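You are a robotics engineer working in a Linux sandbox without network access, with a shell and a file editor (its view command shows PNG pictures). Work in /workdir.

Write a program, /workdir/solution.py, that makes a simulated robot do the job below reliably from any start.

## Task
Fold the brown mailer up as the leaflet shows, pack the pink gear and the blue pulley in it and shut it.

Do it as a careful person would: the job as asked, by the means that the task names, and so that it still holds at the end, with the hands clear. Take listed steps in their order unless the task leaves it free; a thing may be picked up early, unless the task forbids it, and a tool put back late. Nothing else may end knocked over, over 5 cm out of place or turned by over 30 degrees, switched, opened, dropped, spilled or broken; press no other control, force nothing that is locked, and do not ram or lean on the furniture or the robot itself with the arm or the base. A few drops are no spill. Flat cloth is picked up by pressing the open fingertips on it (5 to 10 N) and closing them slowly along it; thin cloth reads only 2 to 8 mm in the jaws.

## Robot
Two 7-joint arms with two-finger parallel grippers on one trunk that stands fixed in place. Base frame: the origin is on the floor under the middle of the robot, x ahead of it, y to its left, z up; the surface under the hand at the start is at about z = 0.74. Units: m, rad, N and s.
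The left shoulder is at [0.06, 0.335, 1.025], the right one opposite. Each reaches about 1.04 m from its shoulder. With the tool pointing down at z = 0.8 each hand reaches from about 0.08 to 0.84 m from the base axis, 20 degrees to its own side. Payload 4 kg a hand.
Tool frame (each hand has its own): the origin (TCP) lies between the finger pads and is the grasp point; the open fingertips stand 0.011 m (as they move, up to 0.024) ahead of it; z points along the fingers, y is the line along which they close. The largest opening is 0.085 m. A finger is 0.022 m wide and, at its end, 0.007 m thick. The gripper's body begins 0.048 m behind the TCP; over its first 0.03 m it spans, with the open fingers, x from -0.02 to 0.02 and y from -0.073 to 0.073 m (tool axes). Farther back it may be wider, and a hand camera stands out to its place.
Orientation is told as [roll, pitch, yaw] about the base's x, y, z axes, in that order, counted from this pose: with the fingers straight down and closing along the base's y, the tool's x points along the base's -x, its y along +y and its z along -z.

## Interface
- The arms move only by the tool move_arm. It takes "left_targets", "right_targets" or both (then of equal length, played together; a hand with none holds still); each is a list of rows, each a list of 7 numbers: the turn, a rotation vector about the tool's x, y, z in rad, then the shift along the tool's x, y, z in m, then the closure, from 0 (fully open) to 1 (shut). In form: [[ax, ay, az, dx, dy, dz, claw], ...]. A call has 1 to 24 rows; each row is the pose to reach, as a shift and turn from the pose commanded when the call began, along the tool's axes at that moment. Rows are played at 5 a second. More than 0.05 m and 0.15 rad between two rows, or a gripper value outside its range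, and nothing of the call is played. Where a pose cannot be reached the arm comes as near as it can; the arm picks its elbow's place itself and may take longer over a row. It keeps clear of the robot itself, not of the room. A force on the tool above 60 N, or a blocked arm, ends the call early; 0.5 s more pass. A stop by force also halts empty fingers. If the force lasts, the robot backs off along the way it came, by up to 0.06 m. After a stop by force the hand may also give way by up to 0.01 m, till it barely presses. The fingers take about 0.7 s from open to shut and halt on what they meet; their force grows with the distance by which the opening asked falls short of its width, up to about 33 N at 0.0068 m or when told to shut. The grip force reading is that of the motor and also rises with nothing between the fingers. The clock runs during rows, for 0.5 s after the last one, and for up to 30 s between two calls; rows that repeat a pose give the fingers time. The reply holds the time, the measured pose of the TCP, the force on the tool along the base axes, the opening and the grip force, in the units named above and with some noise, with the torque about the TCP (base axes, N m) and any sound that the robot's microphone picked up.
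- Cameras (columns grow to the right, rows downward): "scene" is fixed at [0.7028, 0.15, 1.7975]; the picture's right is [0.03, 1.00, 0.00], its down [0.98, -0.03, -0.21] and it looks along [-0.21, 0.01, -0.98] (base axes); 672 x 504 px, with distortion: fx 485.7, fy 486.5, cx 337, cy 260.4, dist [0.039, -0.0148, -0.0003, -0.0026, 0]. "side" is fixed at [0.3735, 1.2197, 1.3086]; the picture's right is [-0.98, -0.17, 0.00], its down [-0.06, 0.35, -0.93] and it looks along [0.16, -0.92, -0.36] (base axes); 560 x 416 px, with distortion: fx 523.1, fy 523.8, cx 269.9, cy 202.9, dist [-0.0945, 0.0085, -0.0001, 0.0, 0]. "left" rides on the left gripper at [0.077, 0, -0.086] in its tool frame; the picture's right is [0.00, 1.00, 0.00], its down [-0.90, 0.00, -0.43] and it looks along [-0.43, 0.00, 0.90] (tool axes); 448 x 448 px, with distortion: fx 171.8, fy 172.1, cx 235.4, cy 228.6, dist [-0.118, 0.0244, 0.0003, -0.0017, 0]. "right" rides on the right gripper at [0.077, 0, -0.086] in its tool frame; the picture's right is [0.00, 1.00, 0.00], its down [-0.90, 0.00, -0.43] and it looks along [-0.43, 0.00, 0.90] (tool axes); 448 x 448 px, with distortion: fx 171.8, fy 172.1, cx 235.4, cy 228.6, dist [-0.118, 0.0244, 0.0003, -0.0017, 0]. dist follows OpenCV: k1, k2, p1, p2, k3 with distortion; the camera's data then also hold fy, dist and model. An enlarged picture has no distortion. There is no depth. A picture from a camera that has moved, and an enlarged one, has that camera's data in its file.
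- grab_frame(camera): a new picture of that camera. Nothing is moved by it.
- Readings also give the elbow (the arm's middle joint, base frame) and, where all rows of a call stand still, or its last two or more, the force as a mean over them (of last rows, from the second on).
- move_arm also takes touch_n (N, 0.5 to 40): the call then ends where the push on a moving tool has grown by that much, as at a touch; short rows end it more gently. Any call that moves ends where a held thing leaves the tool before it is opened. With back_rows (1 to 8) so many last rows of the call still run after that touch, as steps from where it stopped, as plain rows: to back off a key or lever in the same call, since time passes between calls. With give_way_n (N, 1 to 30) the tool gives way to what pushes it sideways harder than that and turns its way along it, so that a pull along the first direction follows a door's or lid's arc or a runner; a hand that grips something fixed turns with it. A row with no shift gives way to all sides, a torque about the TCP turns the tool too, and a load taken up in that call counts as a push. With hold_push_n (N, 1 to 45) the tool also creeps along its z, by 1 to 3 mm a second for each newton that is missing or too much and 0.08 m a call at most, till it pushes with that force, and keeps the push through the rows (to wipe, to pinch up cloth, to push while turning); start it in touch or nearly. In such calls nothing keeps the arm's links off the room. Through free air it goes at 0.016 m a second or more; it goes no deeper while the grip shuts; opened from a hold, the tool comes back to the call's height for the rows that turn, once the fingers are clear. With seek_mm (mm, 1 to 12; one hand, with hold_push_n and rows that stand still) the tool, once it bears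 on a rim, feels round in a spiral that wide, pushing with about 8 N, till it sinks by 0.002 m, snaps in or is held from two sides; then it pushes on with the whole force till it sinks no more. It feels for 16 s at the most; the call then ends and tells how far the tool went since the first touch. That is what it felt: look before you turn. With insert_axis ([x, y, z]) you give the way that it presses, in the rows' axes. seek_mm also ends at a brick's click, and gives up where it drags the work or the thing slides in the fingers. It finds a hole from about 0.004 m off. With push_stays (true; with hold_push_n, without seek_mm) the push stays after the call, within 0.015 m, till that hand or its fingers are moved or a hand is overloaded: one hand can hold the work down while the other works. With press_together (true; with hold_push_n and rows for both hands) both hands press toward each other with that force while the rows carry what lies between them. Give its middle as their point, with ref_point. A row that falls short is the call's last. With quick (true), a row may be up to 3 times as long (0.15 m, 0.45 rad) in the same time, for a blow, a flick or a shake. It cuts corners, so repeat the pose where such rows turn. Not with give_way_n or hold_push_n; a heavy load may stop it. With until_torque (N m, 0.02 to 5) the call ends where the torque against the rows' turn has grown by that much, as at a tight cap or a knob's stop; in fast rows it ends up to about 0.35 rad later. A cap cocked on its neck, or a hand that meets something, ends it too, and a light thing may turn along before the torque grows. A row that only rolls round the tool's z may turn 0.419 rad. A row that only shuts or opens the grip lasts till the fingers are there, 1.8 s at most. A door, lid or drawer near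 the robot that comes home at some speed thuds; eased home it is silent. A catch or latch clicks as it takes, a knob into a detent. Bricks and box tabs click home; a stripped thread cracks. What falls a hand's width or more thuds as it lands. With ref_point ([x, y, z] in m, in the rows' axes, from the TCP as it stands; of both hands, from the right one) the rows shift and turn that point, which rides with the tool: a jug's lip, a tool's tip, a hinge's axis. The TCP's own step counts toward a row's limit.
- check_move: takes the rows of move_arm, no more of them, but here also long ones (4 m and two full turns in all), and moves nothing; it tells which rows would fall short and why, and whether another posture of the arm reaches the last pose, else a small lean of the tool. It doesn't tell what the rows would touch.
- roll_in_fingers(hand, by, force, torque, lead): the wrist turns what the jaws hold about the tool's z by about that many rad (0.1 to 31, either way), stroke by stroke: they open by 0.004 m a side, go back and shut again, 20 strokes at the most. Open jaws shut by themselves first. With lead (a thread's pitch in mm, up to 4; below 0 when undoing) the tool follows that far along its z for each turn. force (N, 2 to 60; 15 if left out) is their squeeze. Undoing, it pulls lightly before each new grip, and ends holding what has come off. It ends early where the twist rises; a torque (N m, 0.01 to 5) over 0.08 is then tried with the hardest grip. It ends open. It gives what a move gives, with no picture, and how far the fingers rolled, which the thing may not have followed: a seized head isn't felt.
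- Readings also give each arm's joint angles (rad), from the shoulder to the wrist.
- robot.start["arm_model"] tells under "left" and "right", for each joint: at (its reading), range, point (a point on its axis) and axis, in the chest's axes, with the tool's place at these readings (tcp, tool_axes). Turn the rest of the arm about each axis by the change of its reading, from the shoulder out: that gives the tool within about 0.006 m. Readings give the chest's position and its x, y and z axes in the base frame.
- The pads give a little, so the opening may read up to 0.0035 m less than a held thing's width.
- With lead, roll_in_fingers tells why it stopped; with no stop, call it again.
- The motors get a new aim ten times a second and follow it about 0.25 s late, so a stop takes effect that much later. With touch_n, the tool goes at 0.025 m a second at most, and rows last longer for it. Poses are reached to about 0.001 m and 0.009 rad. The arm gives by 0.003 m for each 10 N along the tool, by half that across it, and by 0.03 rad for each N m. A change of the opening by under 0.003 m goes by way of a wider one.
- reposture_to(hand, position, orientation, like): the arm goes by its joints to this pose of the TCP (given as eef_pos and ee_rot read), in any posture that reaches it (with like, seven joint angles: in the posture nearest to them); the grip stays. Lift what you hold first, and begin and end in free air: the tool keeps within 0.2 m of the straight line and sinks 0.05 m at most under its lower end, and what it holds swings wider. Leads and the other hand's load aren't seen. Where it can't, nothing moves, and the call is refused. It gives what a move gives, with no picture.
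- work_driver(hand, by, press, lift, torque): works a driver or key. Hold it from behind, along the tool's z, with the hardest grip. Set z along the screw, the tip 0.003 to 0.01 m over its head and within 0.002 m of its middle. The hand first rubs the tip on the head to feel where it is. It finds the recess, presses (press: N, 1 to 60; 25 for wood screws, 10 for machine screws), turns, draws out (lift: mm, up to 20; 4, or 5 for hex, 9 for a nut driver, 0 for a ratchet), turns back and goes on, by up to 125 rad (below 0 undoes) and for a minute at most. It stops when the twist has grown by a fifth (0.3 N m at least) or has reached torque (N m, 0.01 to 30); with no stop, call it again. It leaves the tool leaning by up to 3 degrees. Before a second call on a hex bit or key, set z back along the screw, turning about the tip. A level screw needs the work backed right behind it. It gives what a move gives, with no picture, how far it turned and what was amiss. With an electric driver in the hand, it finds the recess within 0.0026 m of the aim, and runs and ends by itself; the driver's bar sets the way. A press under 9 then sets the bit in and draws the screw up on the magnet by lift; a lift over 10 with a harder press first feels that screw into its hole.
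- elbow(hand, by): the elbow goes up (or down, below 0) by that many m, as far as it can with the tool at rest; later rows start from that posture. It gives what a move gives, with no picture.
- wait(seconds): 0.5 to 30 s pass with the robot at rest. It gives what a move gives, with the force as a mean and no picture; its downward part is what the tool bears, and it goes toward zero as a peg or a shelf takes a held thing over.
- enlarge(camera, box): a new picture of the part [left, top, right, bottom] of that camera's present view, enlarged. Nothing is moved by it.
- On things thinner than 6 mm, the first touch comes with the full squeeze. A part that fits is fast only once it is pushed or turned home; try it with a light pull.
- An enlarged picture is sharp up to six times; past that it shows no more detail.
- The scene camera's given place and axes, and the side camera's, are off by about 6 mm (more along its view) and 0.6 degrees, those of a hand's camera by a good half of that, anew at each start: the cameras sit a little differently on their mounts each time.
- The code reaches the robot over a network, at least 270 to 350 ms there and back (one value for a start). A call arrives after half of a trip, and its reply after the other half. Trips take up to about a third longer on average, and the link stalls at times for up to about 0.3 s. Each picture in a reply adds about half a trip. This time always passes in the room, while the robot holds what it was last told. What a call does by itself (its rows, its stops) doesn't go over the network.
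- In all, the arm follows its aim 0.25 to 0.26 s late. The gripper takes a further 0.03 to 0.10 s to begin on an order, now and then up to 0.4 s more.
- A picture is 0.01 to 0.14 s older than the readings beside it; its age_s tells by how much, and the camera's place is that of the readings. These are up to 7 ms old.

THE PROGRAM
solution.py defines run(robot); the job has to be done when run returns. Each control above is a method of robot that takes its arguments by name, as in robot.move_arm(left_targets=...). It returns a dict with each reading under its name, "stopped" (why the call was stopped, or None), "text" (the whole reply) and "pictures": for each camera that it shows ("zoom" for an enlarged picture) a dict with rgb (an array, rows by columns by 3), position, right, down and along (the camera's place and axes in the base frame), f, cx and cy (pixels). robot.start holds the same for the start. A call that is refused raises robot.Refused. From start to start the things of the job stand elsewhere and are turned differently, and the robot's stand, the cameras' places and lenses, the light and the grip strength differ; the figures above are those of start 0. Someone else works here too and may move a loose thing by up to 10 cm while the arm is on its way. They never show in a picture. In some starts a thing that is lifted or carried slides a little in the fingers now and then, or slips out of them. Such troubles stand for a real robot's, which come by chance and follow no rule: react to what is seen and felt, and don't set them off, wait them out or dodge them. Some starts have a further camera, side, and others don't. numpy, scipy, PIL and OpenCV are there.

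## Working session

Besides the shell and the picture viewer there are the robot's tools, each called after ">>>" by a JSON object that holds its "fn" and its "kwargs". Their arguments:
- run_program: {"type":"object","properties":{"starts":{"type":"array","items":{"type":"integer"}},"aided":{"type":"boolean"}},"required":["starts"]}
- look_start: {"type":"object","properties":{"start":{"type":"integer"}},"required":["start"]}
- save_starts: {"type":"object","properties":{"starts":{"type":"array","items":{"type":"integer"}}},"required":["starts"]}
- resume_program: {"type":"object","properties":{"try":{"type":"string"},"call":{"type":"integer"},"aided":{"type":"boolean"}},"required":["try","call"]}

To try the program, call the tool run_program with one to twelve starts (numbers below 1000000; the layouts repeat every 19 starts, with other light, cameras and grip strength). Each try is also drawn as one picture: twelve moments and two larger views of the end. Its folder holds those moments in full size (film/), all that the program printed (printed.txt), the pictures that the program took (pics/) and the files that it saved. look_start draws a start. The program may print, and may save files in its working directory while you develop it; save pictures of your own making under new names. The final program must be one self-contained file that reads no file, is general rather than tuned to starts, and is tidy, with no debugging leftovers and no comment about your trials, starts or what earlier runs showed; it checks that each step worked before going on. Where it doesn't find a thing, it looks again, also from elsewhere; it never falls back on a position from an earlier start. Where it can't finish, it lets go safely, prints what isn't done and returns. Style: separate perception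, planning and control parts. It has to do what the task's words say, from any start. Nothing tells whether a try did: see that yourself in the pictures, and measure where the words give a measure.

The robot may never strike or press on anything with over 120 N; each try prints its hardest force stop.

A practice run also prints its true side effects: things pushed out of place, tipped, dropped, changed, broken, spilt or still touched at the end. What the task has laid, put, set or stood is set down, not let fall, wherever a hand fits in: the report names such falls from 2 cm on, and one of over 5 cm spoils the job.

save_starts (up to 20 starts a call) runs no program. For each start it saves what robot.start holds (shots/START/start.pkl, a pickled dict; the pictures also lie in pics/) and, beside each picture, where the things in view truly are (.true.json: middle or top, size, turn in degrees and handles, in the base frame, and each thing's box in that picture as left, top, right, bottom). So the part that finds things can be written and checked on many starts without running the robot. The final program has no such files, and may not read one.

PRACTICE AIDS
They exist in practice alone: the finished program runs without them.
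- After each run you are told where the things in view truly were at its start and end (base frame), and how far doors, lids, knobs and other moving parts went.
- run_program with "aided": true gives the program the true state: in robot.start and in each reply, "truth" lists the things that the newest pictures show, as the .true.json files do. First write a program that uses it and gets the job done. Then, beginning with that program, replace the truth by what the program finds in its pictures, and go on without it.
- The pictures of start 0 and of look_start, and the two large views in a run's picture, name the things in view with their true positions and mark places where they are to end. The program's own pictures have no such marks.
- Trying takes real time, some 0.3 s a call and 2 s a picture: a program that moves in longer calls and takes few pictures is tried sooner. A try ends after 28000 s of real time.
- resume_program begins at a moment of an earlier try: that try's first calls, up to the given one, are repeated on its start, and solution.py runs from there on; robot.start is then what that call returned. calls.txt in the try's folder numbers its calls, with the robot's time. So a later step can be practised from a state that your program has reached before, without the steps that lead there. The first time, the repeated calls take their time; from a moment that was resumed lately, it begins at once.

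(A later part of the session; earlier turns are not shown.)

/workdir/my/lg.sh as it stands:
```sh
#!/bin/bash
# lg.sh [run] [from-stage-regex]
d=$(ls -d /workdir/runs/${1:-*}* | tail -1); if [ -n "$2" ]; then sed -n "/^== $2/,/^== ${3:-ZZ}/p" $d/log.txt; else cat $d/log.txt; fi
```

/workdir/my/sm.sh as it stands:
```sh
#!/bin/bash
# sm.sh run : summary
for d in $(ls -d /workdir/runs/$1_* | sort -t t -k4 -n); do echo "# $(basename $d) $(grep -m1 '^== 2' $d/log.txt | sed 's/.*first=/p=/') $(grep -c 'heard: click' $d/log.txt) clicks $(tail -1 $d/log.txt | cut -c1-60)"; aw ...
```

```bash
cd /workdir/my && ./sm.sh 074 22 | grep -v "SETBACK INJECTED" | cut -c1-130
```

```text
# 074_start0 p=1 pose [482 -25 740 -23] mat[548 12 740] 2 clicks == FAILED shut the lid
   3 @65 !! INJECT [tipped(r) for r in (6, 12, 16)] slide_
   3 @72 !! SETBACK the fingers missed the back wall
   6 @254 !! INJECT self.go(s, *past_the_wing drop
   8 @301   note: stopped in row 4 (left hand): the held thing left the tool; the commanded pose is now the measured one
   8 @304 !! INJECT self.go(s, on_wing(s, 140) setback
   8 @323   note: right hand out of reach, approached as far as the arm can: row 2 (row 2: joint 4 at its end (1 is at the shoulde
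   8 @334 !! SETBACK the fingers missed the wing
   8 @349   note: right hand out of reach, approached as far as the arm can: row 2 (row 2: joint 4 at its end (1 is at the shoulde
   8 @349   note: left hand out of reach, approached as far as the arm can: row 9 (row 9: joint 6 at its end (1 is at the shoulder
   8 @349   note: left hand out of reach, approached as far as the arm can: row 1 (row 1: joint 6 at its end (1 is at the shoulder
   8 @349   note: left hand out of reach, approached as far as the arm can: row 1 (row 1: joint 6 at its end (1 is at the shoulder
   8 @349   note: left hand out of reach, approached as far as the arm can: row 1 (row 1: joint 6 at its end (1 is at the shoulder
   8 @349   note: left hand out of reach, approached as far as the arm can: row 1 (row 1: joint 6 at its end (1 is at the shoulder
   8 @349   note: left hand out of reach, approached as far as the arm can: row 1 (row 1: joint 6 at its end (1 is at the shoulder
   8 @356 !! SETBACK an arm cannot follow its way
   8 @356   note: left hand out of reach, approached as far as the arm can: row 1 (row 1: joint 6 at its end (1 is at the shoulder
   8 @356   note: left hand out of reach, approached as far as the arm can: row 1 (row 1: joint 6 at its end (1 is at the shoulder
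   8 @356   note: left hand out of reach, approached as far as the arm can: row 1 (row 1: joint 6 at its end (1 is at the shoulder
   8 @356   note: left hand out of reach, approached as far as the arm can: row 1 (row 1: joint 6 at its end (1 is at the shoulder
   8 @356   note: left hand out of reach, approached as far as the arm can: row 1 (row 1: joint 6 at its end (1 is at the shoulder
   8 @356   note: left hand out of reach, approached as far as the arm can: row 1 (row 1: joint 6 at its end (1 is at the shoulder
# 074_start1 p=1 pose [447 -74 740 -25] mat[496 -36 740] 2 clicks == FAILED pack the pink gear
   0 @3 !! INJECT moved(vec(*shift)) part_
   4 @131 !! INJECT tipped(1.17) * grip slide_
   4 @137 !! SETBACK the fingers missed the side wall
   6 @297 !! INJECT self.go(s, *past_the_wing drop_at
   6 @297   note: heard: thud
   6 @297 !! SETBACK the pink gear is not between the fingers
   6 @349 !! SETBACK the pink gear does not stay in place
   6 @396 !! SETBACK the pink gear does not stay in place
   6 @443 !! SETBACK the pink gear does not stay in place
# 074_start10 p=-1 pose [659 55 740 -172] mat[748 20 740] 2 clicks == FAILED shut the lid
   3 @118 !! INJECT [tipped(r) for r in (6, 12, 16)] slide_
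   3 @125 !! SETBACK the fingers missed the back wall
   4 @217   note: stopped in row 12 (right hand): the held thing left the tool; the commanded pose is now the measured one
   5 @262 !! INJECT self.go(s, *[inner_grip(s, a, 4 * (a < 80)) setback
   6 @312   note: left hand out of reach, approached as far as the arm can: row 11 (row 11: joint 4 at its end (1 is at the should
   6 @323 !! INJECT self.go(s, *past_the_wing drop_at
   6 @323   note: heard: thud
   6 @323 !! SETBACK the pink gear is not between the fingers
   8 @415 !! INJECT self.go(-s, on_tuck(-s, lid, 0, 20).backed(70)) setback
   8 @432   note: stopped in row 3 (right hand): the held thing left the tool; the commanded pose is now the measured one
   8 @436 !! SETBACK the wing slipped out of the fingers
   8 @453 !! SETBACK the fingers missed the wing
   8 @468   note: right hand out of reach, approached as far as the arm can: row 6 (row 6: joint 4 at its end (1 is at the shoulde
   8 @468   note: right hand out of reach, approached as far as the arm can: row 1 (row 1: joint 4 at its end (1 is at the shoulde
   8 @468   note: right hand out of reach, approached as far as the arm can: row 1 (row 1: joint 4 at its end (1 is at the shoulde
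   8 @468   note: right hand out of reach, approached as far as the arm can: row 1 (row 1: joint 4 at its end (1 is at the shoulde
   8 @468   note: right hand out of reach, approached as far as the arm can: row 1 (row 1: joint 4 at its end (1 is at the shoulde
   8 @468   note: right hand out of reach, approached as far as the arm can: row 1 (row 1: joint 4 at its end (1 is at the shoulde
   8 @468   note: right hand out of reach, approached as far as the arm can: row 1 (row 1: joint 4 at its end (1 is at the shoulde
   8 @475 !! SETBACK an arm cannot follow its way
# 074_start2 p=-1 pose [454 8 740 -154] mat[504 -36 740] 2 clicks == end call 422 t=742
   3 @95 !! INJECT self.stand_by(-s, aside=540) shift_
   5 @225 !! INJECT tipped(1.17) * grip slide_
   7 @301 !! INJECT self.go(s, *past_the_wing drop_at
   7 @301 !! SETBACK the blue pulley is not between the fingers
   8 @371 !! INJECT self.go(-s, *[on_tuck(-s, lid, a) for a setback
# 074_start3 p=1 pose [455 -122 740 -28] mat[500 -84 740] 2 clicks == end call 400 t=716
   1 @37 !! INJECT self.arms.move({s: [fingers(way[-1] shift_
   4 @153 !! INJECT self.go(s, beside_wall(s, 215, 50, 62, 72)) setback
   6 @278 !! INJECT self.go(s, *past_the_wing drop_at
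   6 @278   note: heard: thud
   6 @278 !! SETBACK the pink gear is not between the fingers
   8 @351 !! INJECT self.go(-s, on_lid(-s, 67), step=6) setback
   8 @373 !! SETBACK the lid does not stay shut
# 074_start4 p=1 pose [458 27 740 -25] mat[500 64 740] 2 clicks == FAILED shut the lid
   1 @22 !! INJECT hand.moved((goal - hand.t) drop
   4 @180 !! INJECT self.go(s, over_ridge(s, 150, 44) setback
   6 @304 !! INJECT self.go(s, free.moved(EZ * 110 part_
   7 @332   note: right hand out of reach, approached as far as the arm can: row 7 (row 7: joint 3, 7 at its end (1 is at the shou
   7 @332   note: right hand out of reach, approached as far as the arm can: row 1 (row 1: joint 3, 7 at its end (1 is at the shou
   7 @332   note: right hand out of reach, approached as far as the arm can: row 1 (row 1: joint 3, 7 at its end (1 is at the shou
   7 @332   note: right hand out of reach, approached as far as the arm can: row 1 (row 1: joint 3, 7 at its end (1 is at the shou
   7 @332   note: right hand out of reach, approached as far as the arm can: row 1 (row 1: joint 3, 7 at its end (1 is at the shou
   7 @332   note: right hand out of reach, approached as far as the arm can: row 1 (row 1: joint 3, 7 at its end (1 is at the shou
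   7 @332   note: right hand out of reach, approached as far as the arm can: row 1 (row 1: joint 3, 7 at its end (1 is at the shou
   7 @339 !! SETBACK an arm cannot follow its way
   8 @383 !! INJECT self.go_both({-s: [on_tuck(-s, a, 120) setback
   8 @428 !! SETBACK the lid does not stay shut
   8 @473 !! SETBACK the lid does not stay shut
   8 @510 !! SETBACK the mailer does not look as expected
# 074_start6 p=-1 pose [459 52 740 -162] mat[496 16 740] 2 clicks == end call 428 t=802
   3 @90 !! INJECT [tipped(r) for r in (6, 12, 16)] slide_
   3 @97 !! SETBACK the fingers missed the back wall
   5 @254 !! INJECT self.go(s, beside_wall(s, 91, 26, 0, 36) setback
   6 @304 !! INJECT self.go(s, *past_the_wing drop_at
   6 @304   note: heard: thud
   6 @304 !! SETBACK the pink gear is not between the fingers
   8 @357 !! INJECT self.go_both({s: [self.hand(s).opened(0)] * 2 setback
# 074_start7 p=-1 pose [501 49 740 -155] mat[548 12 740] 0 clicks == FAILED stand the front and back walls up
   3 @120 !! INJECT self.go(-s, back_grip(-s, 75) setback
   3 @153 !! SETBACK the fingers missed the back wall
   3 @186 !! SETBACK the fingers missed the back wall
   3 @219 !! SETBACK the fingers missed the back wall
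```

```bash
cd /workdir/my && ./lg.sh 074_start0 8 | grep -v "out of reach" | cut -c1-150 | head -52; echo; ./lg.sh 074_start10 8 | grep -v "out of reach" | sed -n '/INJECT/,/missed/p' | cut -c1-150 | head -40
```

```text
== 8 shut the lid call 291 t=546 first=1 pose [476 12 740 -90] mat[548 12 740]
292 fold_wing:551>hover:136 l[-162 55 175]w35.6 r[200 -25 151]
295 FIT fold_wing:551>hover:137 ag0.94 err[0.3 -1.3 0.2]  |
296 fold_wing:552>pinch:48 l[-153 55 170]w35.6
297 fold_wing:552>pinch:49 l[-62 54 129]w36.0 m[14 -1 -2] llw=100 gear[-42 26 11] pull[30 20 11]
298 fold_wing:552>pinch:52 l[-62 54 128]w3.8 m[20 -5 4] llw=150 gear[-41 26 11] pull[30 19 11]
299 fold_wing:553>fold_wing:521 r[194 90 149] m[21 -5 4]
300 fold_wing:553>fold_wing:522 r[120 77 121] m[20 -5 3]
301 fold_wing:553>fold_wing:523 r[57 22 115]j56=-0.2,0.02 m[-25 -37 -30] llw=172 rlw=5 gear[-41 24 11] pull[29 19 11]
  note: stopped in row 4 (left hand): the held thing left the tool; the commanded pose is now the measured one
302 fold_wing:553>fold_wing:524 r[48 35 115]j56=-0.2,-0.28 m[-29 -41 -36] llw=104 rlw=2 pull[29 18 11]
304 fold_wing:553>fold_wing:526 r[132 17 132] m[-29 -41 -36] llw=100
!! INJECT self.go(s, on_wing(s, 140) setback
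!! SETBACK INJECTED
305 let_go:91>release:76 l[-63 54 128]w70.4 m[-21 -51 -37] llw=105 gear[-42 22 11] pull[30 17 11]
306 let_go:91>release:78 l[-162 55 175]w70.4 m[-21 -51 -37] llw=99
307 withdraw:633>stand_by:99 l[-324 -76 251]w60.3 m[-21 -51 -37]
308 reposture left [-0.95 0.31 -1.18 1.83 0.30 1.21 2.65] [-0.1 -0.1 0]
309 withdraw:631>let_go:93 r[188 17 153] m[-21 -51 -37]
310 withdraw:633>stand_by:99 r[337 -73 250]w60.2 m[-21 -51 -37]
311 reposture right [-0.93 0.32 -1.20 1.83 0.31 1.22 2.61] [0.1 -0.2 -0.2]
312 fold_wing:551>hover:136 l[-162 55 175]w35.9 r[200 -24 150] m[-21 -51 -37]
315 FIT fold_wing:551>hover:137 ag0.22 err[-6.5 -24.4 -20.5] front=89 back=82 |
315 FIT fold_wing:551>hover:137 ag0.88 err[0.2 -0.1 0.4] back=84 |
317 fold_wing:551>hover:136 l[-161 54 174]w35.8 r[156 -13 150]j56=-0.1,0.05
320 FIT fold_wing:551>hover:137 ag0.90 err[0.5 -1.9 0.4] front=89 back=85 |
321 fold_wing:552>pinch:48 l[-152 54 170]w35.8
322 fold_wing:552>pinch:49 l[-62 54 127]w35.8 m[9 -2 -2] llw=112 gear[-44 22 11] pull[28 18 11]
323 fold_wing:552>pinch:52 l[-62 53 127]w4.0 m[12 -6 1] llw=172 l=3 gear[-43 23 11] pull[29 18 11]
325 fold_wing:553>fold_wing:521 r[193 126 149]j56=-0.0,0.02 m[12 -4 1]
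326 fold_wing:553>fold_wing:522 r[109 102 121]j56=-0.1,-0.34 m[12 -4 1]
327 fold_wing:553>fold_wing:523 r[-31 31 115]F[1 2 -1]j56=-0.1,-1.79 m[-59 -43 -50] l=-0 gear[-42 18 12] pull[27 5 12]
328 fold_wing:553>fold_wing:524 r[-15 28 115]j56=-0.3,-2.04 m[-60 -41 -52] gear[-43 16 12] pull[28 1 11]
330 fold_wing:553>fold_wing:526 r[38 125 132]j56=0.4,-0.89 m[-18 -35 -27] gear[-43 13 12] pull[26 -4 12]
331 fold_wing:554>clamp_win:534 r[112 161 148]w37.8j56=0.8,-0.58 m[-17 -34 -26]
332 fold_wing:554>clamp_win:535 r[34 111 136]w37.8j56=0.5,-0.95 m[-17 -34 -26]
333 fold_wing:554>clamp_win:537 r[9 87 136]w8.8j56=0.4,-1.07 m[-17 -34 -25]
334 fold_wing:554>clamp_win:538 r[9 87 136]j56=0.4,-1.07 m[-17 -34 -25] pull[27 -4 12]
!! SETBACK the fingers missed the wing
335 let_go:91>release:76 l[-63 53 128]w70.9 m[-14 -34 -26] llw=115 gear[-42 14 11]
336 let_go:91>release:78 l[-162 55 175]w70.9 m[-14 -34 -26] llw=104
337 withdraw:633>stand_by:99 l[-226 -206 250]w59.9 m[-14 -34 -26]
338 reposture left [-0.95 0.30 -1.17 1.83 0.30 1.21 2.65] [-0.5 0.1 -0.2]
339 let_go:91>release:76 r[9 87 136]w69.9j56=0.4,-1.07 m[-14 -34 -26]
340 let_go:91>release:78 r[87 154 158]w69.9j56=0.6,-0.68 m[-14 -34 -26]
341 withdraw:633>stand_by:99 r[298 197 250]w60.3 m[-14 -34 -26]
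342 reposture right [-0.93 0.31 -1.19 1.83 0.31 1.21 2.60] [0.2 -0.2 -0.1]
343 shut_lid:592>lid_angle:582 l[-200 -25 150]j7=3.05 r[159 -14 150]j56=-0.1,0.05 m[-14 -34 -26]
346 FIT shut_lid:592>lid_angle:583 ag0.41 err[-10.4 -15.2 -10.5] front=88 back=87 lid=16 |
346 FIT shut_lid:592>lid_angle:583 ag0.81 err[1.9 -0.5 1.5] front=90 back=71 lid=36 |
346 FIT shut_lid:592>lid_angle:583 ag0.82 err[3.0 0.2 0.4] back=76 lid=12 |
349 FIT shut_lid:593>gauge:130 ag0.91 err[1.0 -0.9 0.2] back=82 rwing=89 lwing=92 lid=5 |

!! INJECT self.go(-s, on_tuck(-s, lid, 0, 20).backed(70)) setback
!! SETBACK INJECTED
416 withdraw:633>stand_by:99 l[-280 -209 251]w60.2 m[-3 -3 -1]
417 reposture left [-0.98 0.32 -1.20 1.83 0.32 1.22 2.64] [0.2 0.3 -0.8]
418 let_go:91>release:76 r[48 53 136]w70.4 m[-7 0 1] l=0 rlw=117 gear[-40 17 11] pull[30 15 11]
419 let_go:91>release:78 r[156 52 159]w70.4 m[-7 0 1] rlw=104
420 withdraw:633>stand_by:99 r[380 -210 250]w60.5 m[-7 0 1]
421 reposture right [-0.91 0.32 -1.20 1.83 0.31 1.22 2.59] [-0.2 0.4 0.1]
422 shut_lid:592>lid_angle:582 l[-201 -25 149] r[199 -26 150] m[-7 0 1]
425 FIT shut_lid:592>lid_angle:583 ag0.88 err[0.6 0.3 0.6] front=86 lwing=88 |
425 FIT shut_lid:592>lid_angle:583 ag0.87 err[0.7 0.3 0.6] lwing=89 |
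428 FIT shut_lid:593>gauge:130 ag0.88 err[0.7 0.3 0.6] lwing=88 |
429 fold_wing:545>clamp_win:534 l[-150 44 148]w37.3 r[150 44 149]w38.1
430 fold_wing:545>clamp_win:535 l[-92 44 135]w37.3 r[90 44 136]w38.1
431 fold_wing:545>clamp_win:537 l[-64 55 135]F[-22 -3 -1]w26.9 r[67 64 136]F[21 4 0]w21.4 m[6 2 7] llw=172 l=3 rlw=155 gear[-40 14 13] pull[29 11 13]
432 fold_wing:545>clamp_win:538 l[-64 55 135]F[-22 -3 0]w26.9 r[67 64 136]F[21 4 0]w21.4 m[6 2 7]
  note: stopped in row 3 (right hand): the held thing left the tool; the commanded pose is now the measured one
433 fold_wing:546>release:76 l[-49 53 138]w36.3 m[-1 7 15] llw=148 l=-0 rlw=124 gear[-48 15 12] pull[22 10 12]
434 fold_wing:546>release:78 l[-145 54 157]w36.0 m[-8 17 14] llw=100 rlw=112 gear[-48 15 11] pull[23 8 11]
435 shut_lid:596>lead_tuck:561 l[-280 36 240]j7=3.02 m[-8 17 14]
436 lead_tuck:562>carry_mai:83 r[58 53 137] m[-8 17 14] rlw=104
!! SETBACK the wing slipped out of the fingers
437 withdraw:633>stand_by:99 l[-280 -210 248]w60.1 m[-16 17 14]
438 reposture left [-0.98 0.31 -1.20 1.83 0.31 1.21 2.65] [0.4 -0.1 -0.3]
439 let_go:91>release:76 r[49 54 136]w70.7 m[-16 17 14]
440 let_go:91>release:78 r[158 53 160]w70.7 m[-16 17 14]
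441 withdraw:633>stand_by:99 r[382 -211 251]w60.4 m[-16 17 14]
442 reposture right [-0.92 0.32 -1.21 1.83 0.32 1.22 2.58] [-0.1 -0.1 0]
443 shut_lid:592>lid_angle:582 l[-200 -24 150] r[202 -27 150] m[-16 17 14]
446 FIT shut_lid:592>lid_angle:583 ag0.98 err[0.4 1.6 0.3] front=87 back=85 rwing=93 |
446 FIT shut_lid:592>lid_angle:583 ag0.99 err[0.4 1.4 0.2] rwing=96 |
449 FIT shut_lid:593>gauge:130 ag0.99 err[0.4 1.4 0.2] rwing=103 lwing=88 |
450 fold_wing:545>clamp_win:534 l[-150 44 149]w38.0 r[150 44 148]w37.2
451 fold_wing:545>clamp_win:535 l[-91 43 137]w38.0 r[91 42 136]w37.2
452 fold_wing:545>clamp_win:537 l[-48 53 136]w9.3 r[48 52 135]w10.0 m[25 34 9] tilt2 llw=116 rlw=139 gear[-48 16 12] pull[23 8 13]
453 fold_wing:545>clamp_win:538 l[-48 53 136] r[48 52 136] m[27 37 10] llw=110 rlw=124 pull[23 7 12]
!! SETBACK the fingers missed the wing
```

```bash
cd /workdir/my; wc -l src/*.py; cat src/a_geometry.py
```

```text
  149 src/a_geometry.py
  339 src/b_perception.py
  272 src/c_planning.py
  166 src/d_control.py
  646 src/e_job.py
    9 src/overlay.py
  104 src/z_dev.py
 1685 total
"""Fold a roll-end mailer from its blank, pack a gear and a pulley in it and shut it.

Lengths are in mm, angles in degrees and forces in N. The mailer's frame has its origin under the
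middle of the floor, X to the right, Y toward the lid and Z up. A side is -1 (left) or +1 (right).

The parts are: geometry, perception, planning (hand poses), control (the arms) and the job itself.
"""
import re

import cv2
import numpy as np
from scipy.optimize import least_squares
from scipy.spatial.transform import Rotation

# ======================================================================================
# Geometry
# ======================================================================================

EX, EY, EZ = np.eye(3)
LEFT, RIGHT = -1, 1
SIDES = (LEFT, RIGHT)
NAME = {LEFT: 'left', RIGHT: 'right'}


def vec(*values):
    return np.array(values, float)


def unit(v):
    return np.asarray(v, float) / np.linalg.norm(v)


def cos(a):
    return np.cos(np.radians(a))


def sin(a):
    return np.sin(np.radians(a))


def wrap(a):
    return (a + 180) % 360 - 180


def shoulder(s):
    return vec(60, -335 * s, 1025)


class Frame:
    """A rigid motion. As a hand's pose, t is the point between the fingertips and w the opening."""

    def __init__(self, R=np.eye(3), t=(0, 0, 0), w=None):
        self.R, self.t, self.w = np.array(R, float), np.array(t, float), w

    def __mul__(self, other):
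        return Frame(self.R @ other.R, self.R @ other.t + self.t, other.w)

    def __call__(self, points):
        return np.asarray(points, float) @ self.R.T + self.t

    def inv(self):
        return Frame(self.R.T, -self.R.T @ self.t)

    def moved(self, step):
        return Frame(self.R, self.t + step, self.w)

    def backed(self, distance):
        return self.moved(-self.R[:, 2] * distance)

    def opened(self, w):
        return Frame(self.R, self.t, w)

    @property
    def yaw(self):
        return np.degrees(np.arctan2(self.R[1, 0], self.R[0, 0]))


def turn(axis, angle, about=(0, 0, 0)):
    R = Rotation.from_rotvec(unit(axis) * np.radians(angle)).as_matrix()
    return Frame(R, np.asarray(about, float) - R @ np.asarray(about, float))


def lying(x, y, z, yaw):
    return turn(EZ, yaw).moved(vec(x, y, z))


def angle_between(a, b):
    return np.degrees(Rotation.from_matrix(b.R @ a.R.T).magnitude())


CARD = 3.0
FLOOR_Y, WALL_Y, LID_Y = 51.5, 112.5, 212.1              # creases across the blank
EAR_X, WING_X = 85.0, 77.3                               # creases of the flaps
OUTER_X, TOP_X, INNER_X = 88.2, 149.4, 156.1             # creases of a rolled side
WALL = WALL_Y - FLOOR_Y
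BLANK_MIDDLE, BLANK_RADIUS = vec(0, 40, 0), 235          # the circle around the flat blank
MAT_SIZE = vec(410, 640)
PART_HEIGHT, PART_WIDTH = 17.0, 48.0


def make_panels():
    """name -> (parent, crease axis, point on the crease, outline on the flat blank)"""
    def whole(half):
        return half + [(-x, y) for x, y in reversed(half)]

    def across(parent, y, half):
        return parent, EX * np.sign(y), (0, y, CARD / 2), whole(half)

    def along(parent, x, outline):
        return parent, -EY * np.sign(x), (x, 0, CARD / 2), [(np.sign(x) * u, v) for u, v in outline]

    panels = {
        'floor': (None, None, None, whole([(88.2, -51.5), (88.2, 51.5)])),
        'front': across('floor', -FLOOR_Y, [(85, -51.5), (85, -112.6), (10.8, -112.6), (5.5, -103.3)]),
        'back': across('floor', FLOOR_Y, [(85, 51.5), (85, 112.8)]),
        'lid': across('back', WALL_Y, [(77.7, 112.5), (77.7, 213)]),
        'tuck': across('lid', LID_Y, [(72.5, 212.1), (72.5, 247), (70, 257), (62, 265), (52, 267.7)]),
    }
    ear = [(85, 54.5), (128.3, 55.3), (132.2, 59), (132.2, 94.6), (107.8, 108.9), (85, 110.3)]
    wing = [(77.3, 115.5), (85, 116.5), (95, 120), (112, 135), (129, 158), (129, 188), (77.3, 205.7)]
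    for s in SIDES:
        panels['front ear', s] = along('front', s * EAR_X, [(x, -y) for x, y in ear])
        panels['back ear', s] = along('back', s * EAR_X, ear)
        panels['wing', s] = along('lid', s * WING_X, wing)
        panels['outer', s] = along('floor', s * OUTER_X, [(88.2, -53), (150, -53), (150, 53), (88.2, 53)])
        panels['top', s] = along(('outer', s), s * TOP_X,
                                 [(149.4, -48.5), (156.1, -48.2), (156.1, 48.2), (149.4, 48.5)])
        panels['inner', s] = along(('top', s), s * INNER_X,
                                   [(156.1, -48.2), (215.5, -45.7), (215.5, 45.7), (156.1, 48.2)])
    return panels


PANELS = make_panels()


def crease(name, angle):
    """The motion of a panel that is folded by this angle while its parent lies flat."""
    return turn(PANELS[name][1], angle, PANELS[name][2])


def panel_frames(folds):
    """Where each panel is in the mailer's frame; creases that `folds` doesn't name are flat."""
    frames = {'floor': Frame()}
    for name, (parent, *_) in PANELS.items():
        if parent is not None:
            frames[name] = frames[parent] * crease(name, folds[name]) if folds.get(name) else frames[parent]
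    return frames
```

```bash
cd /workdir/my; cat src/b_perception.py
```

```text
# ======================================================================================
# Perception
# ======================================================================================

CELL = 4.0                                               # of the maps of the table
MAP_X, MAP_Y = np.arange(0, 1200, CELL), np.arange(-640, 640, CELL)
MOUNT_ERROR = {'scene': vec(6, 6, 9, .6, .6, .6), 'left': vec(3.5, 3.5, 4, .35, .35, .35),
               'right': vec(3.5, 3.5, 4, .35, .35, .35)}


def robot_spheres(hand, elbow, side):
    """Spheres (x, y, z, radius) that cover an arm, given its hand's pose and its elbow."""
    w = hand.w
    local = [(0, 0, -88, 32), (0, 0, -125, 44), (0, 0, -175, 52), (0, 0, -230, 52), (0, 0, -285, 55),
             (92, 0, -122, 28)]
    for k in SIDES:
        local += [(0, k * (w / 2 + 4), -8, 14), (0, k * (w / 2 + 7), -28, 15), (0, k * (w / 2 + 19), -50, 20),
                  (0, k * (w / 4 + 10), -62, 21), (0, k * (w * .3 + 32), -76, 22), (0, k * 45, -105, 26),
                  (65, k * 22, -182, 38)]
    local = np.array(local)
    spheres = [np.column_stack([hand(local[:, :3]), local[:, 3]])]
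    for a, b in ((hand((0, 0, -333)), elbow), (elbow, shoulder(side))):
        spheres.append(np.column_stack([np.linspace(a, b, 9), np.full(9, 60)]))
    return np.vstack(spheres)


class View:
    """One picture with its camera and with the parts of the robot that may hide things in it."""

    def __init__(self, camera, picture, spheres, error, mat):
        self.camera, self.picture, self.error = camera, picture, error
        axes = np.column_stack([picture[key] for key in ('right', 'down', 'along')])
        self.mount = Frame(axes, np.asarray(picture['position']) * 1000)
        self.clear = self.unhidden(spheres)
        self.classify(mat)

    def pose(self, error=None):
        error = self.error if error is None else error
        return self.mount * Frame(Rotation.from_rotvec(np.radians(error[3:])).as_matrix(), error[:3])

    def project(self, points, error=None):
        p = self.pose(error).inv()(points)
        depth = np.maximum(p[..., 2], 1)
        x, y = np.clip(p[..., 0] / depth, -3, 3), np.clip(p[..., 1] / depth, -3, 3)
        k1, k2, p1, p2, k3 = self.picture.get('dist', np.zeros(5))
        r2 = x * x + y * y
        gain = 1 + r2 * (k1 + r2 * (k2 + r2 * k3))
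        x, y = x * gain + 2 * p1 * x * y + p2 * (r2 + 2 * x * x), y * gain + 2 * p2 * x * y + p1 * (r2 + 2 * y * y)
        c = self.picture
        return np.stack([c['cx'] + c['f'] * x, c['cy'] + c.get('fy', c['f']) * y], -1)

    def unhidden(self, spheres):
        """1 at the pixels that none of the spheres covers, 0 at the others and at the border."""
        c = self.picture
        rows, columns = c['rgb'].shape[:2]
        pixels = np.stack(np.meshgrid(np.arange(1.5, columns, 4), np.arange(1.5, rows, 4)), -1)
        matrix = np.array([[c['f'], 0, c['cx']], [0, c.get('fy', c['f']), c['cy']], [0, 0, 1]])
        rays = np.insert(cv2.undistortPoints(pixels.reshape(-1, 1, 2), matrix, c.get('dist'))[:, 0], 2, 1, axis=1)
        centres = self.pose().inv()(spheres[:, :3])
        grazing = (centres ** 2).sum(1) - spheres[:, 3] ** 2
        reach = rays @ centres[grazing > 0].T / np.linalg.norm(rays, axis=1, keepdims=True)
        clear = (reach < np.sqrt(grazing[grazing > 0])).all(1).reshape(pixels.shape[:2])
        return np.pad(cv2.resize(clear.astype(np.float32), (columns, rows))[3:-3, 3:-3], 3)

    def shows(self, points):
        """Which points are within the picture and not behind the robot."""
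        return self.sample(self.clear, self.project(points[None]))[0] > .5

    def sample(self, image, uv):
        uv = uv.astype(np.float32)
        return cv2.remap(image, uv[..., 0], uv[..., 1], cv2.INTER_LINEAR, borderMode=cv2.BORDER_REPLICATE)

    def classify(self, mat):
        """Tell card, gear and pulley by their colours, taking the mat around this point as grey."""
        rgb = cv2.GaussianBlur(self.picture['rgb'].astype(np.float32), (0, 0), 0.7)
        red, green, blue = np.moveaxis(np.log(rgb + 4), 2, 0)
        warmth, greenness = red - blue, green - (red + blue) / 2
        x, y = np.meshgrid(np.linspace(-190, 190, 45), np.linspace(-300, 300, 63))
        uv = self.project(mat + np.stack([x, y, 0 * x], -1))
        warm, tint = self.sample(warmth, uv), self.sample(greenness, uv)
        grey = (self.sample(self.clear, uv) > .5) & (abs(warm - .09) < .27) & (abs(tint - .04) < .06)
        cast = (np.percentile(warm[grey], 35), np.median(tint[grey])) if grey.sum() > 30 else (.09, .04)
        warmth, greenness = warmth - cast[0], greenness - cast[1]
        r, g, b = np.moveaxis(rgb, 2, 0)
        self.part = {'pink gear': (greenness < -.22) & (warmth > .15) | (r > 245) & (b - g > 9),
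                     'blue pulley': (warmth < -.55) & (greenness > -.2) | (b > 245) & (g - r > 45)}
        glare = np.clip((r - 240) / 12, 0, 1)
        self.card = np.clip(warmth / (.5 - .28 * glare), 0, 1).astype(np.float32)
        self.card[self.part['pink gear']] = 0
        self.mat = mat

    def on_table(self, points):
        """Where the lines of sight through these points meet the table."""
        eye = self.pose().t
        rays = points - eye
        return eye + rays * ((self.mat[2] - eye[2]) / np.minimum(rays[:, 2:], -5))

    def table_map(self, image, z):
        """An image laid out on the plane at this height, and where that plane is in sight."""
        x, y = np.meshgrid(MAP_X, MAP_Y, indexing='ij')
        uv = self.project(np.stack([x, y, np.full_like(x, z)], -1))
        return self.sample(image.astype(np.float32), uv), self.sample(self.clear, uv) > .5

    def card_map(self, z):
        """+1 where the table is seen to be brown, -1 where it is seen not to be, 0 where it is hidden."""
        card, seen = self.table_map(self.card, z)
        return ((2 * card - 1) * seen).astype(np.float32)


def make_rim():
    """name -> (points on the panel's outline, on its two faces; their directions along the outline)"""
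    rim = {}
    for name, (*_, outline) in PANELS.items():
        corners = np.column_stack([outline, np.zeros(len(outline))])
        points, directions = [], []
        for a, b in zip(corners, np.roll(corners, -1, 0)):
            count = int(np.linalg.norm(b - a) / 7)
            points += [a + (b - a) * (i + 1) / (count + 1) for i in range(count)]
            directions += [unit(b - a)] * count
        rim[name] = np.stack([points, points + CARD * EZ]), np.array(directions)
    return rim


RIM = make_rim()


def rim_points(folds):
    frames = panel_frames(folds)
    return np.concatenate([frames[name](points) for name, (points, _) in RIM.items()], 1)


def draw_mailer(folds, to_pixels, shape):
    """The mailer's silhouette; `to_pixels` takes points from its frame into the image."""
    mask = np.zeros(shape, np.uint8)
    for name, frame in panel_frames(folds).items():
        outline = np.array(PANELS[name][3])
        for z in (0, CARD / 2, CARD):
            corners = frame(np.column_stack([outline, np.full(len(outline), z)]))
            points = np.linspace(corners, np.roll(corners, -1, 0), 4, endpoint=False, axis=1).reshape(-1, 3)
            cv2.fillPoly(mask, [np.round(to_pixels(points) * 16).astype(np.int32)], 1, shift=4)
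    return mask


def match_outline(view, pose, folds, reach):
    """Pair the points of the expected silhouette with the edge of the card, up to `reach` mm away.

    Gives the points' indices (face, number), their normals in the picture, the edges and how many
    points were in sight.
    """
    frames = panel_frames(folds)
    points = pose(rim_points(folds))
    directions = np.concatenate([d @ (pose.R @ frames[name].R).T for name, (_, d) in RIM.items()])
    uv = view.project(points)
    tangent = view.project(points[0] + directions) - uv[0]
    normal = tangent[:, ::-1] * (1, -1) / (np.linalg.norm(tangent, axis=1, keepdims=True) + 1e-9)
    mask = draw_mailer(folds, lambda p: view.project(pose(p)), view.card.shape).astype(np.float32)

    def covered(centres, steps):
        return view.sample(mask, centres[:, None] + normal[:, None] * np.array(steps)[:, None]).mean(1)

    middle = uv.mean(0)
    normal[covered(middle, (3, 5)) > covered(middle, (-3, -5))] *= -1
    face = (((uv[1] - uv[0]) * normal).sum(1) > 0).astype(int)
    number = np.arange(len(face))
    uv, points = uv[face, number], points[face, number]
    over_mat = (abs(view.on_table(points) - view.mat)[:, :2] < MAT_SIZE / 2 - 8).all(1)
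    on_rim = (covered(uv, (2, 4, 6)) < .15) & (covered(uv, (-2, -4)) > .9) & view.shows(points) & over_mat
    face, number, uv, normal, points = (a[on_rim] for a in (face, number, uv, normal, points))
    if not len(uv):
        return (face, number), normal, uv, 0

    span = np.maximum(reach * view.picture['f'] / np.linalg.norm(points - view.mount.t, axis=1), 2.5)
    steps = np.arange(-np.ceil(span.max()) - 4, np.ceil(span.max()) + 4.1, .5)
    profile = view.sample(view.card, uv[:, None] + normal[:, None] * steps[:, None])
    inside = (profile[:, :-14] + profile[:, 2:-12] + profile[:, 4:-10]) / 3
    outside = (profile[:, 10:-4] + profile[:, 12:-2] + profile[:, 14:]) / 3
    place = steps[7:-7]
    fall = inside - outside + .5 * (profile[:, 6:-8] - profile[:, 8:-6])
    fall = np.where(abs(place) <= span[:, None], fall - .25 * abs(place) / span[:, None], -1)
    row, best = np.arange(len(uv)), fall.argmax(1)
    high, low = inside[row, best], outside[row, best]
    window = profile[row[:, None], best[:, None] + np.arange(3, 12)]
    share = np.clip((window - low[:, None]) / np.maximum(high - low, .1)[:, None], 0, 1)
    edge = uv + normal * (place[best] + (share.sum(1) - 4.5) * .5)[:, None]
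    found = (high - low > .4) & (low < .4)
    return (face[found], number[found]), normal[found], edge[found], len(uv)


def fit_mailer(views, pose, folds, calibrate=False, reaches=(18, 10, 5, 4)):
    """Fit the mailer's outline to the views, starting from this pose and these folds.

    The folded creases are fitted too, but for those that a finished side holds fast; with
    `calibrate`, so are the errors of the cameras' mounts. Gives the pose, the folds, the share of
    the outline in sight that agrees with the pictures, and those errors.
    """
    fast = {(part, s) for s in SIDES if folds.get(('inner', s), 0) > 80
            for part in ('outer', 'top', 'inner', 'front ear', 'back ear')}
    loose = [name for name, angle in folds.items() if angle and name not in fast]
    cameras = sorted({view.camera for view in views}) if calibrate else []
    spread = np.concatenate([(100, 100, 1 if calibrate else 1e-3, 30, .7), [6] * len(loose),
                             *[MOUNT_ERROR[camera] for camera in cameras]])

    def unpack(x):
        x = x * spread
        angles = {**folds, **{name: folds[name] + d for name, d in zip(loose, x[5:])}}
        errors = dict(zip(cameras, x[5 + len(loose):].reshape(-1, 6)))
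        return lying(*(pose.t + x[:3]), pose.yaw + x[3]), angles, errors, x[4]

    def misses(x, pairs):
        at, angles, errors, blur = unpack(x)
        points = at(rim_points(angles))
        return np.concatenate([((view.project(points[index], errors.get(view.camera)) - edge) * normal).sum(1) + blur
                               for view, (index, normal, edge, _) in zip(views, pairs)])

    x, agreement = np.zeros(len(spread)), 0
    for reach in reaches:
        at, angles, errors, _ = unpack(x)
        for view in views:
            view.error = errors.get(view.camera, view.error)
        pairs = [match_outline(view, at, angles, reach) for view in views]
        if sum(len(pair[2]) for pair in pairs) < 15:
            return pose, folds, 0, {}
        for _ in range(2):
            weight = 1 / np.hypot(1, misses(x, pairs) / (reach / 4)) / 1.5
            x = least_squares(lambda x: np.concatenate([misses(x, pairs) * weight, x]), x, max_nfev=4).x
        agreement = (abs(misses(x, pairs)) < 2).sum() / sum(pair[3] for pair in pairs)
    at, angles, errors, _ = unpack(x)
    return at, angles, agreement, errors


def outline_template(mask, inner, outer):
    """Weights that sum to +1 over a mask, or over a band inside it, and to -1 over a band around it."""
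    def grown(cells):
        kernel = cv2.getStructuringElement(cv2.MORPH_ELLIPSE, (2 * abs(cells) + 1,) * 2)
        return (cv2.dilate if cells > 0 else cv2.erode)(mask, kernel).astype(np.float32)

    within, around = mask - grown(-inner), grown(outer) - mask
    return within / max(within.sum(), 1) - around / max(around.sum(), 1)


def slide(table, template):
    """The template's response with its middle at each cell of the map."""
    rows, columns = np.array(template.shape) // 2
    table = cv2.copyMakeBorder(table, rows, rows, columns, columns, cv2.BORDER_CONSTANT)
    return cv2.matchTemplate(table, template, cv2.TM_CCORR)


def peak(score, near, radius):
    x, y = np.meshgrid(MAP_X, MAP_Y, indexing='ij')
    score = np.where(np.hypot(x - near[0], y - near[1]) < radius, score, -9)
    i, j = np.unravel_index(score.argmax(), score.shape)
    return score[i, j], MAP_X[i], MAP_Y[j]


def find_mat(views, near):
    """The middle of the mat: grey, with the wooden table all around it."""
    mask = np.pad(np.ones((MAT_SIZE / CELL).astype(int) | 1, np.uint8), 4)
    score = sum(slide(view.card_map(near[2]), -outline_template(mask, 6, 3)) for view in views)
    _, x, y = peak(score, near, 400)
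    return vec(x, y, near[2])


def search_mailer(views, near, folds, radius, turns):
    """The likeliest pose of the mailer within this radius of `near` and turned by one of `turns`."""
    size = 151
    tables = [view.card_map(near.t[2]) for view in views]
    best = (-np.inf, near)
    for spin in turns:
        pose, score = lying(*near.t, near.yaw + spin), 0
        for view, table in zip(views, tables):
            mask = draw_mailer(folds, lambda p: (view.on_table(pose(p)) - near.t)[:, 1::-1] / CELL + size // 2,
                               (size, size))
            score = score + slide(table, outline_template(mask, 10, 6))
        value, x, y = peak(score, near.t, radius)
        if value > best[0]:
            best = (value, lying(x, y, near.t[2], pose.yaw))
    return best[1]


def likeliest(views, pose, choices, lead=0):
    """The index of the folds among `choices` whose silhouette suits the views best.

    The first choice has a lead of so many square millimetres.
    """
    scores = lead * np.eye(len(choices))[0]
    for view in views:
        pixel = np.linalg.norm(pose.t - view.mount.t) / view.picture['f']
        evidence = (2 * view.card - 1) * view.clear * pixel ** 2
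        for i, folds in enumerate(choices):
            scores[i] += (draw_mailer(folds, lambda p: view.project(pose(p)), evidence.shape) * evidence).sum()
    return int(scores.argmax())


def find_part(view, name, z, near, radius):
    """The middle of the gear or the pulley, standing at height z near this point, or None."""
    colour, seen = view.table_map(view.part[name], z + PART_HEIGHT / 2)
    mask = cv2.morphologyEx(((colour > .5) & seen).astype(np.uint8), cv2.MORPH_CLOSE, np.ones((3, 3)))
    blobs, _ = cv2.findContours(mask, cv2.RETR_EXTERNAL, cv2.CHAIN_APPROX_NONE)
    found = []
    for blob in blobs:
        hull = cv2.convexHull(blob)
        moments = cv2.moments(hull)
        width = (2 * np.sqrt(moments['m00'] / np.pi) + 1) * CELL
        length = (2 * cv2.minEnclosingCircle(hull)[1] + 1) * CELL
        if .8 * PART_WIDTH < width < 1.45 * PART_WIDTH and length < 1.35 * width:
            at = vec(MAP_X[0] + moments['m01'] / moments['m00'] * CELL,
                     MAP_Y[0] + moments['m10'] / moments['m00'] * CELL, z)
            if np.linalg.norm((at - near)[:2]) < radius:
                found.append((abs(width - 1.1 * PART_WIDTH), at))
    return min(found, key=lambda pair: pair[0])[1] if found else None


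def lies_in(view, name, pose):
    """Whether a good share of the gear or the pulley shows within the mailer's walls."""
    x, y = np.meshgrid(np.arange(-75, 76, 2), np.arange(-48, 49, 2))
    uv = view.project(pose(np.stack([x, y, np.full(x.shape, PART_HEIGHT)], -1)))
    return 4 * view.sample(view.part[name] * view.clear, uv).sum() > .25 * PART_WIDTH ** 2


class Eyes:
    """Takes pictures and keeps what is known about the mat and the cameras' mounts."""

    def __init__(self, robot, arms):
        self.robot, self.arms = robot, arms
        self.mat = vec(550, 0, 740)
        self.errors = {camera: np.zeros(6) for camera in MOUNT_ERROR}

    def views(self, cameras=('scene', 'left', 'right')):
        pictures = {camera: self.robot.grab_frame(camera=camera)['pictures'][camera] for camera in cameras}
        spheres = np.vstack([robot_spheres(self.arms.measured(s), self.arms.elbow(s), s) for s in SIDES])
        return [View(camera, picture, spheres, self.errors[camera], self.mat) for camera, picture in pictures.items()]

    def take_bearings(self, views):
        for _ in range(2):
            self.mat = find_mat(views, self.mat)
            for view in views:
                view.classify(self.mat)
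```

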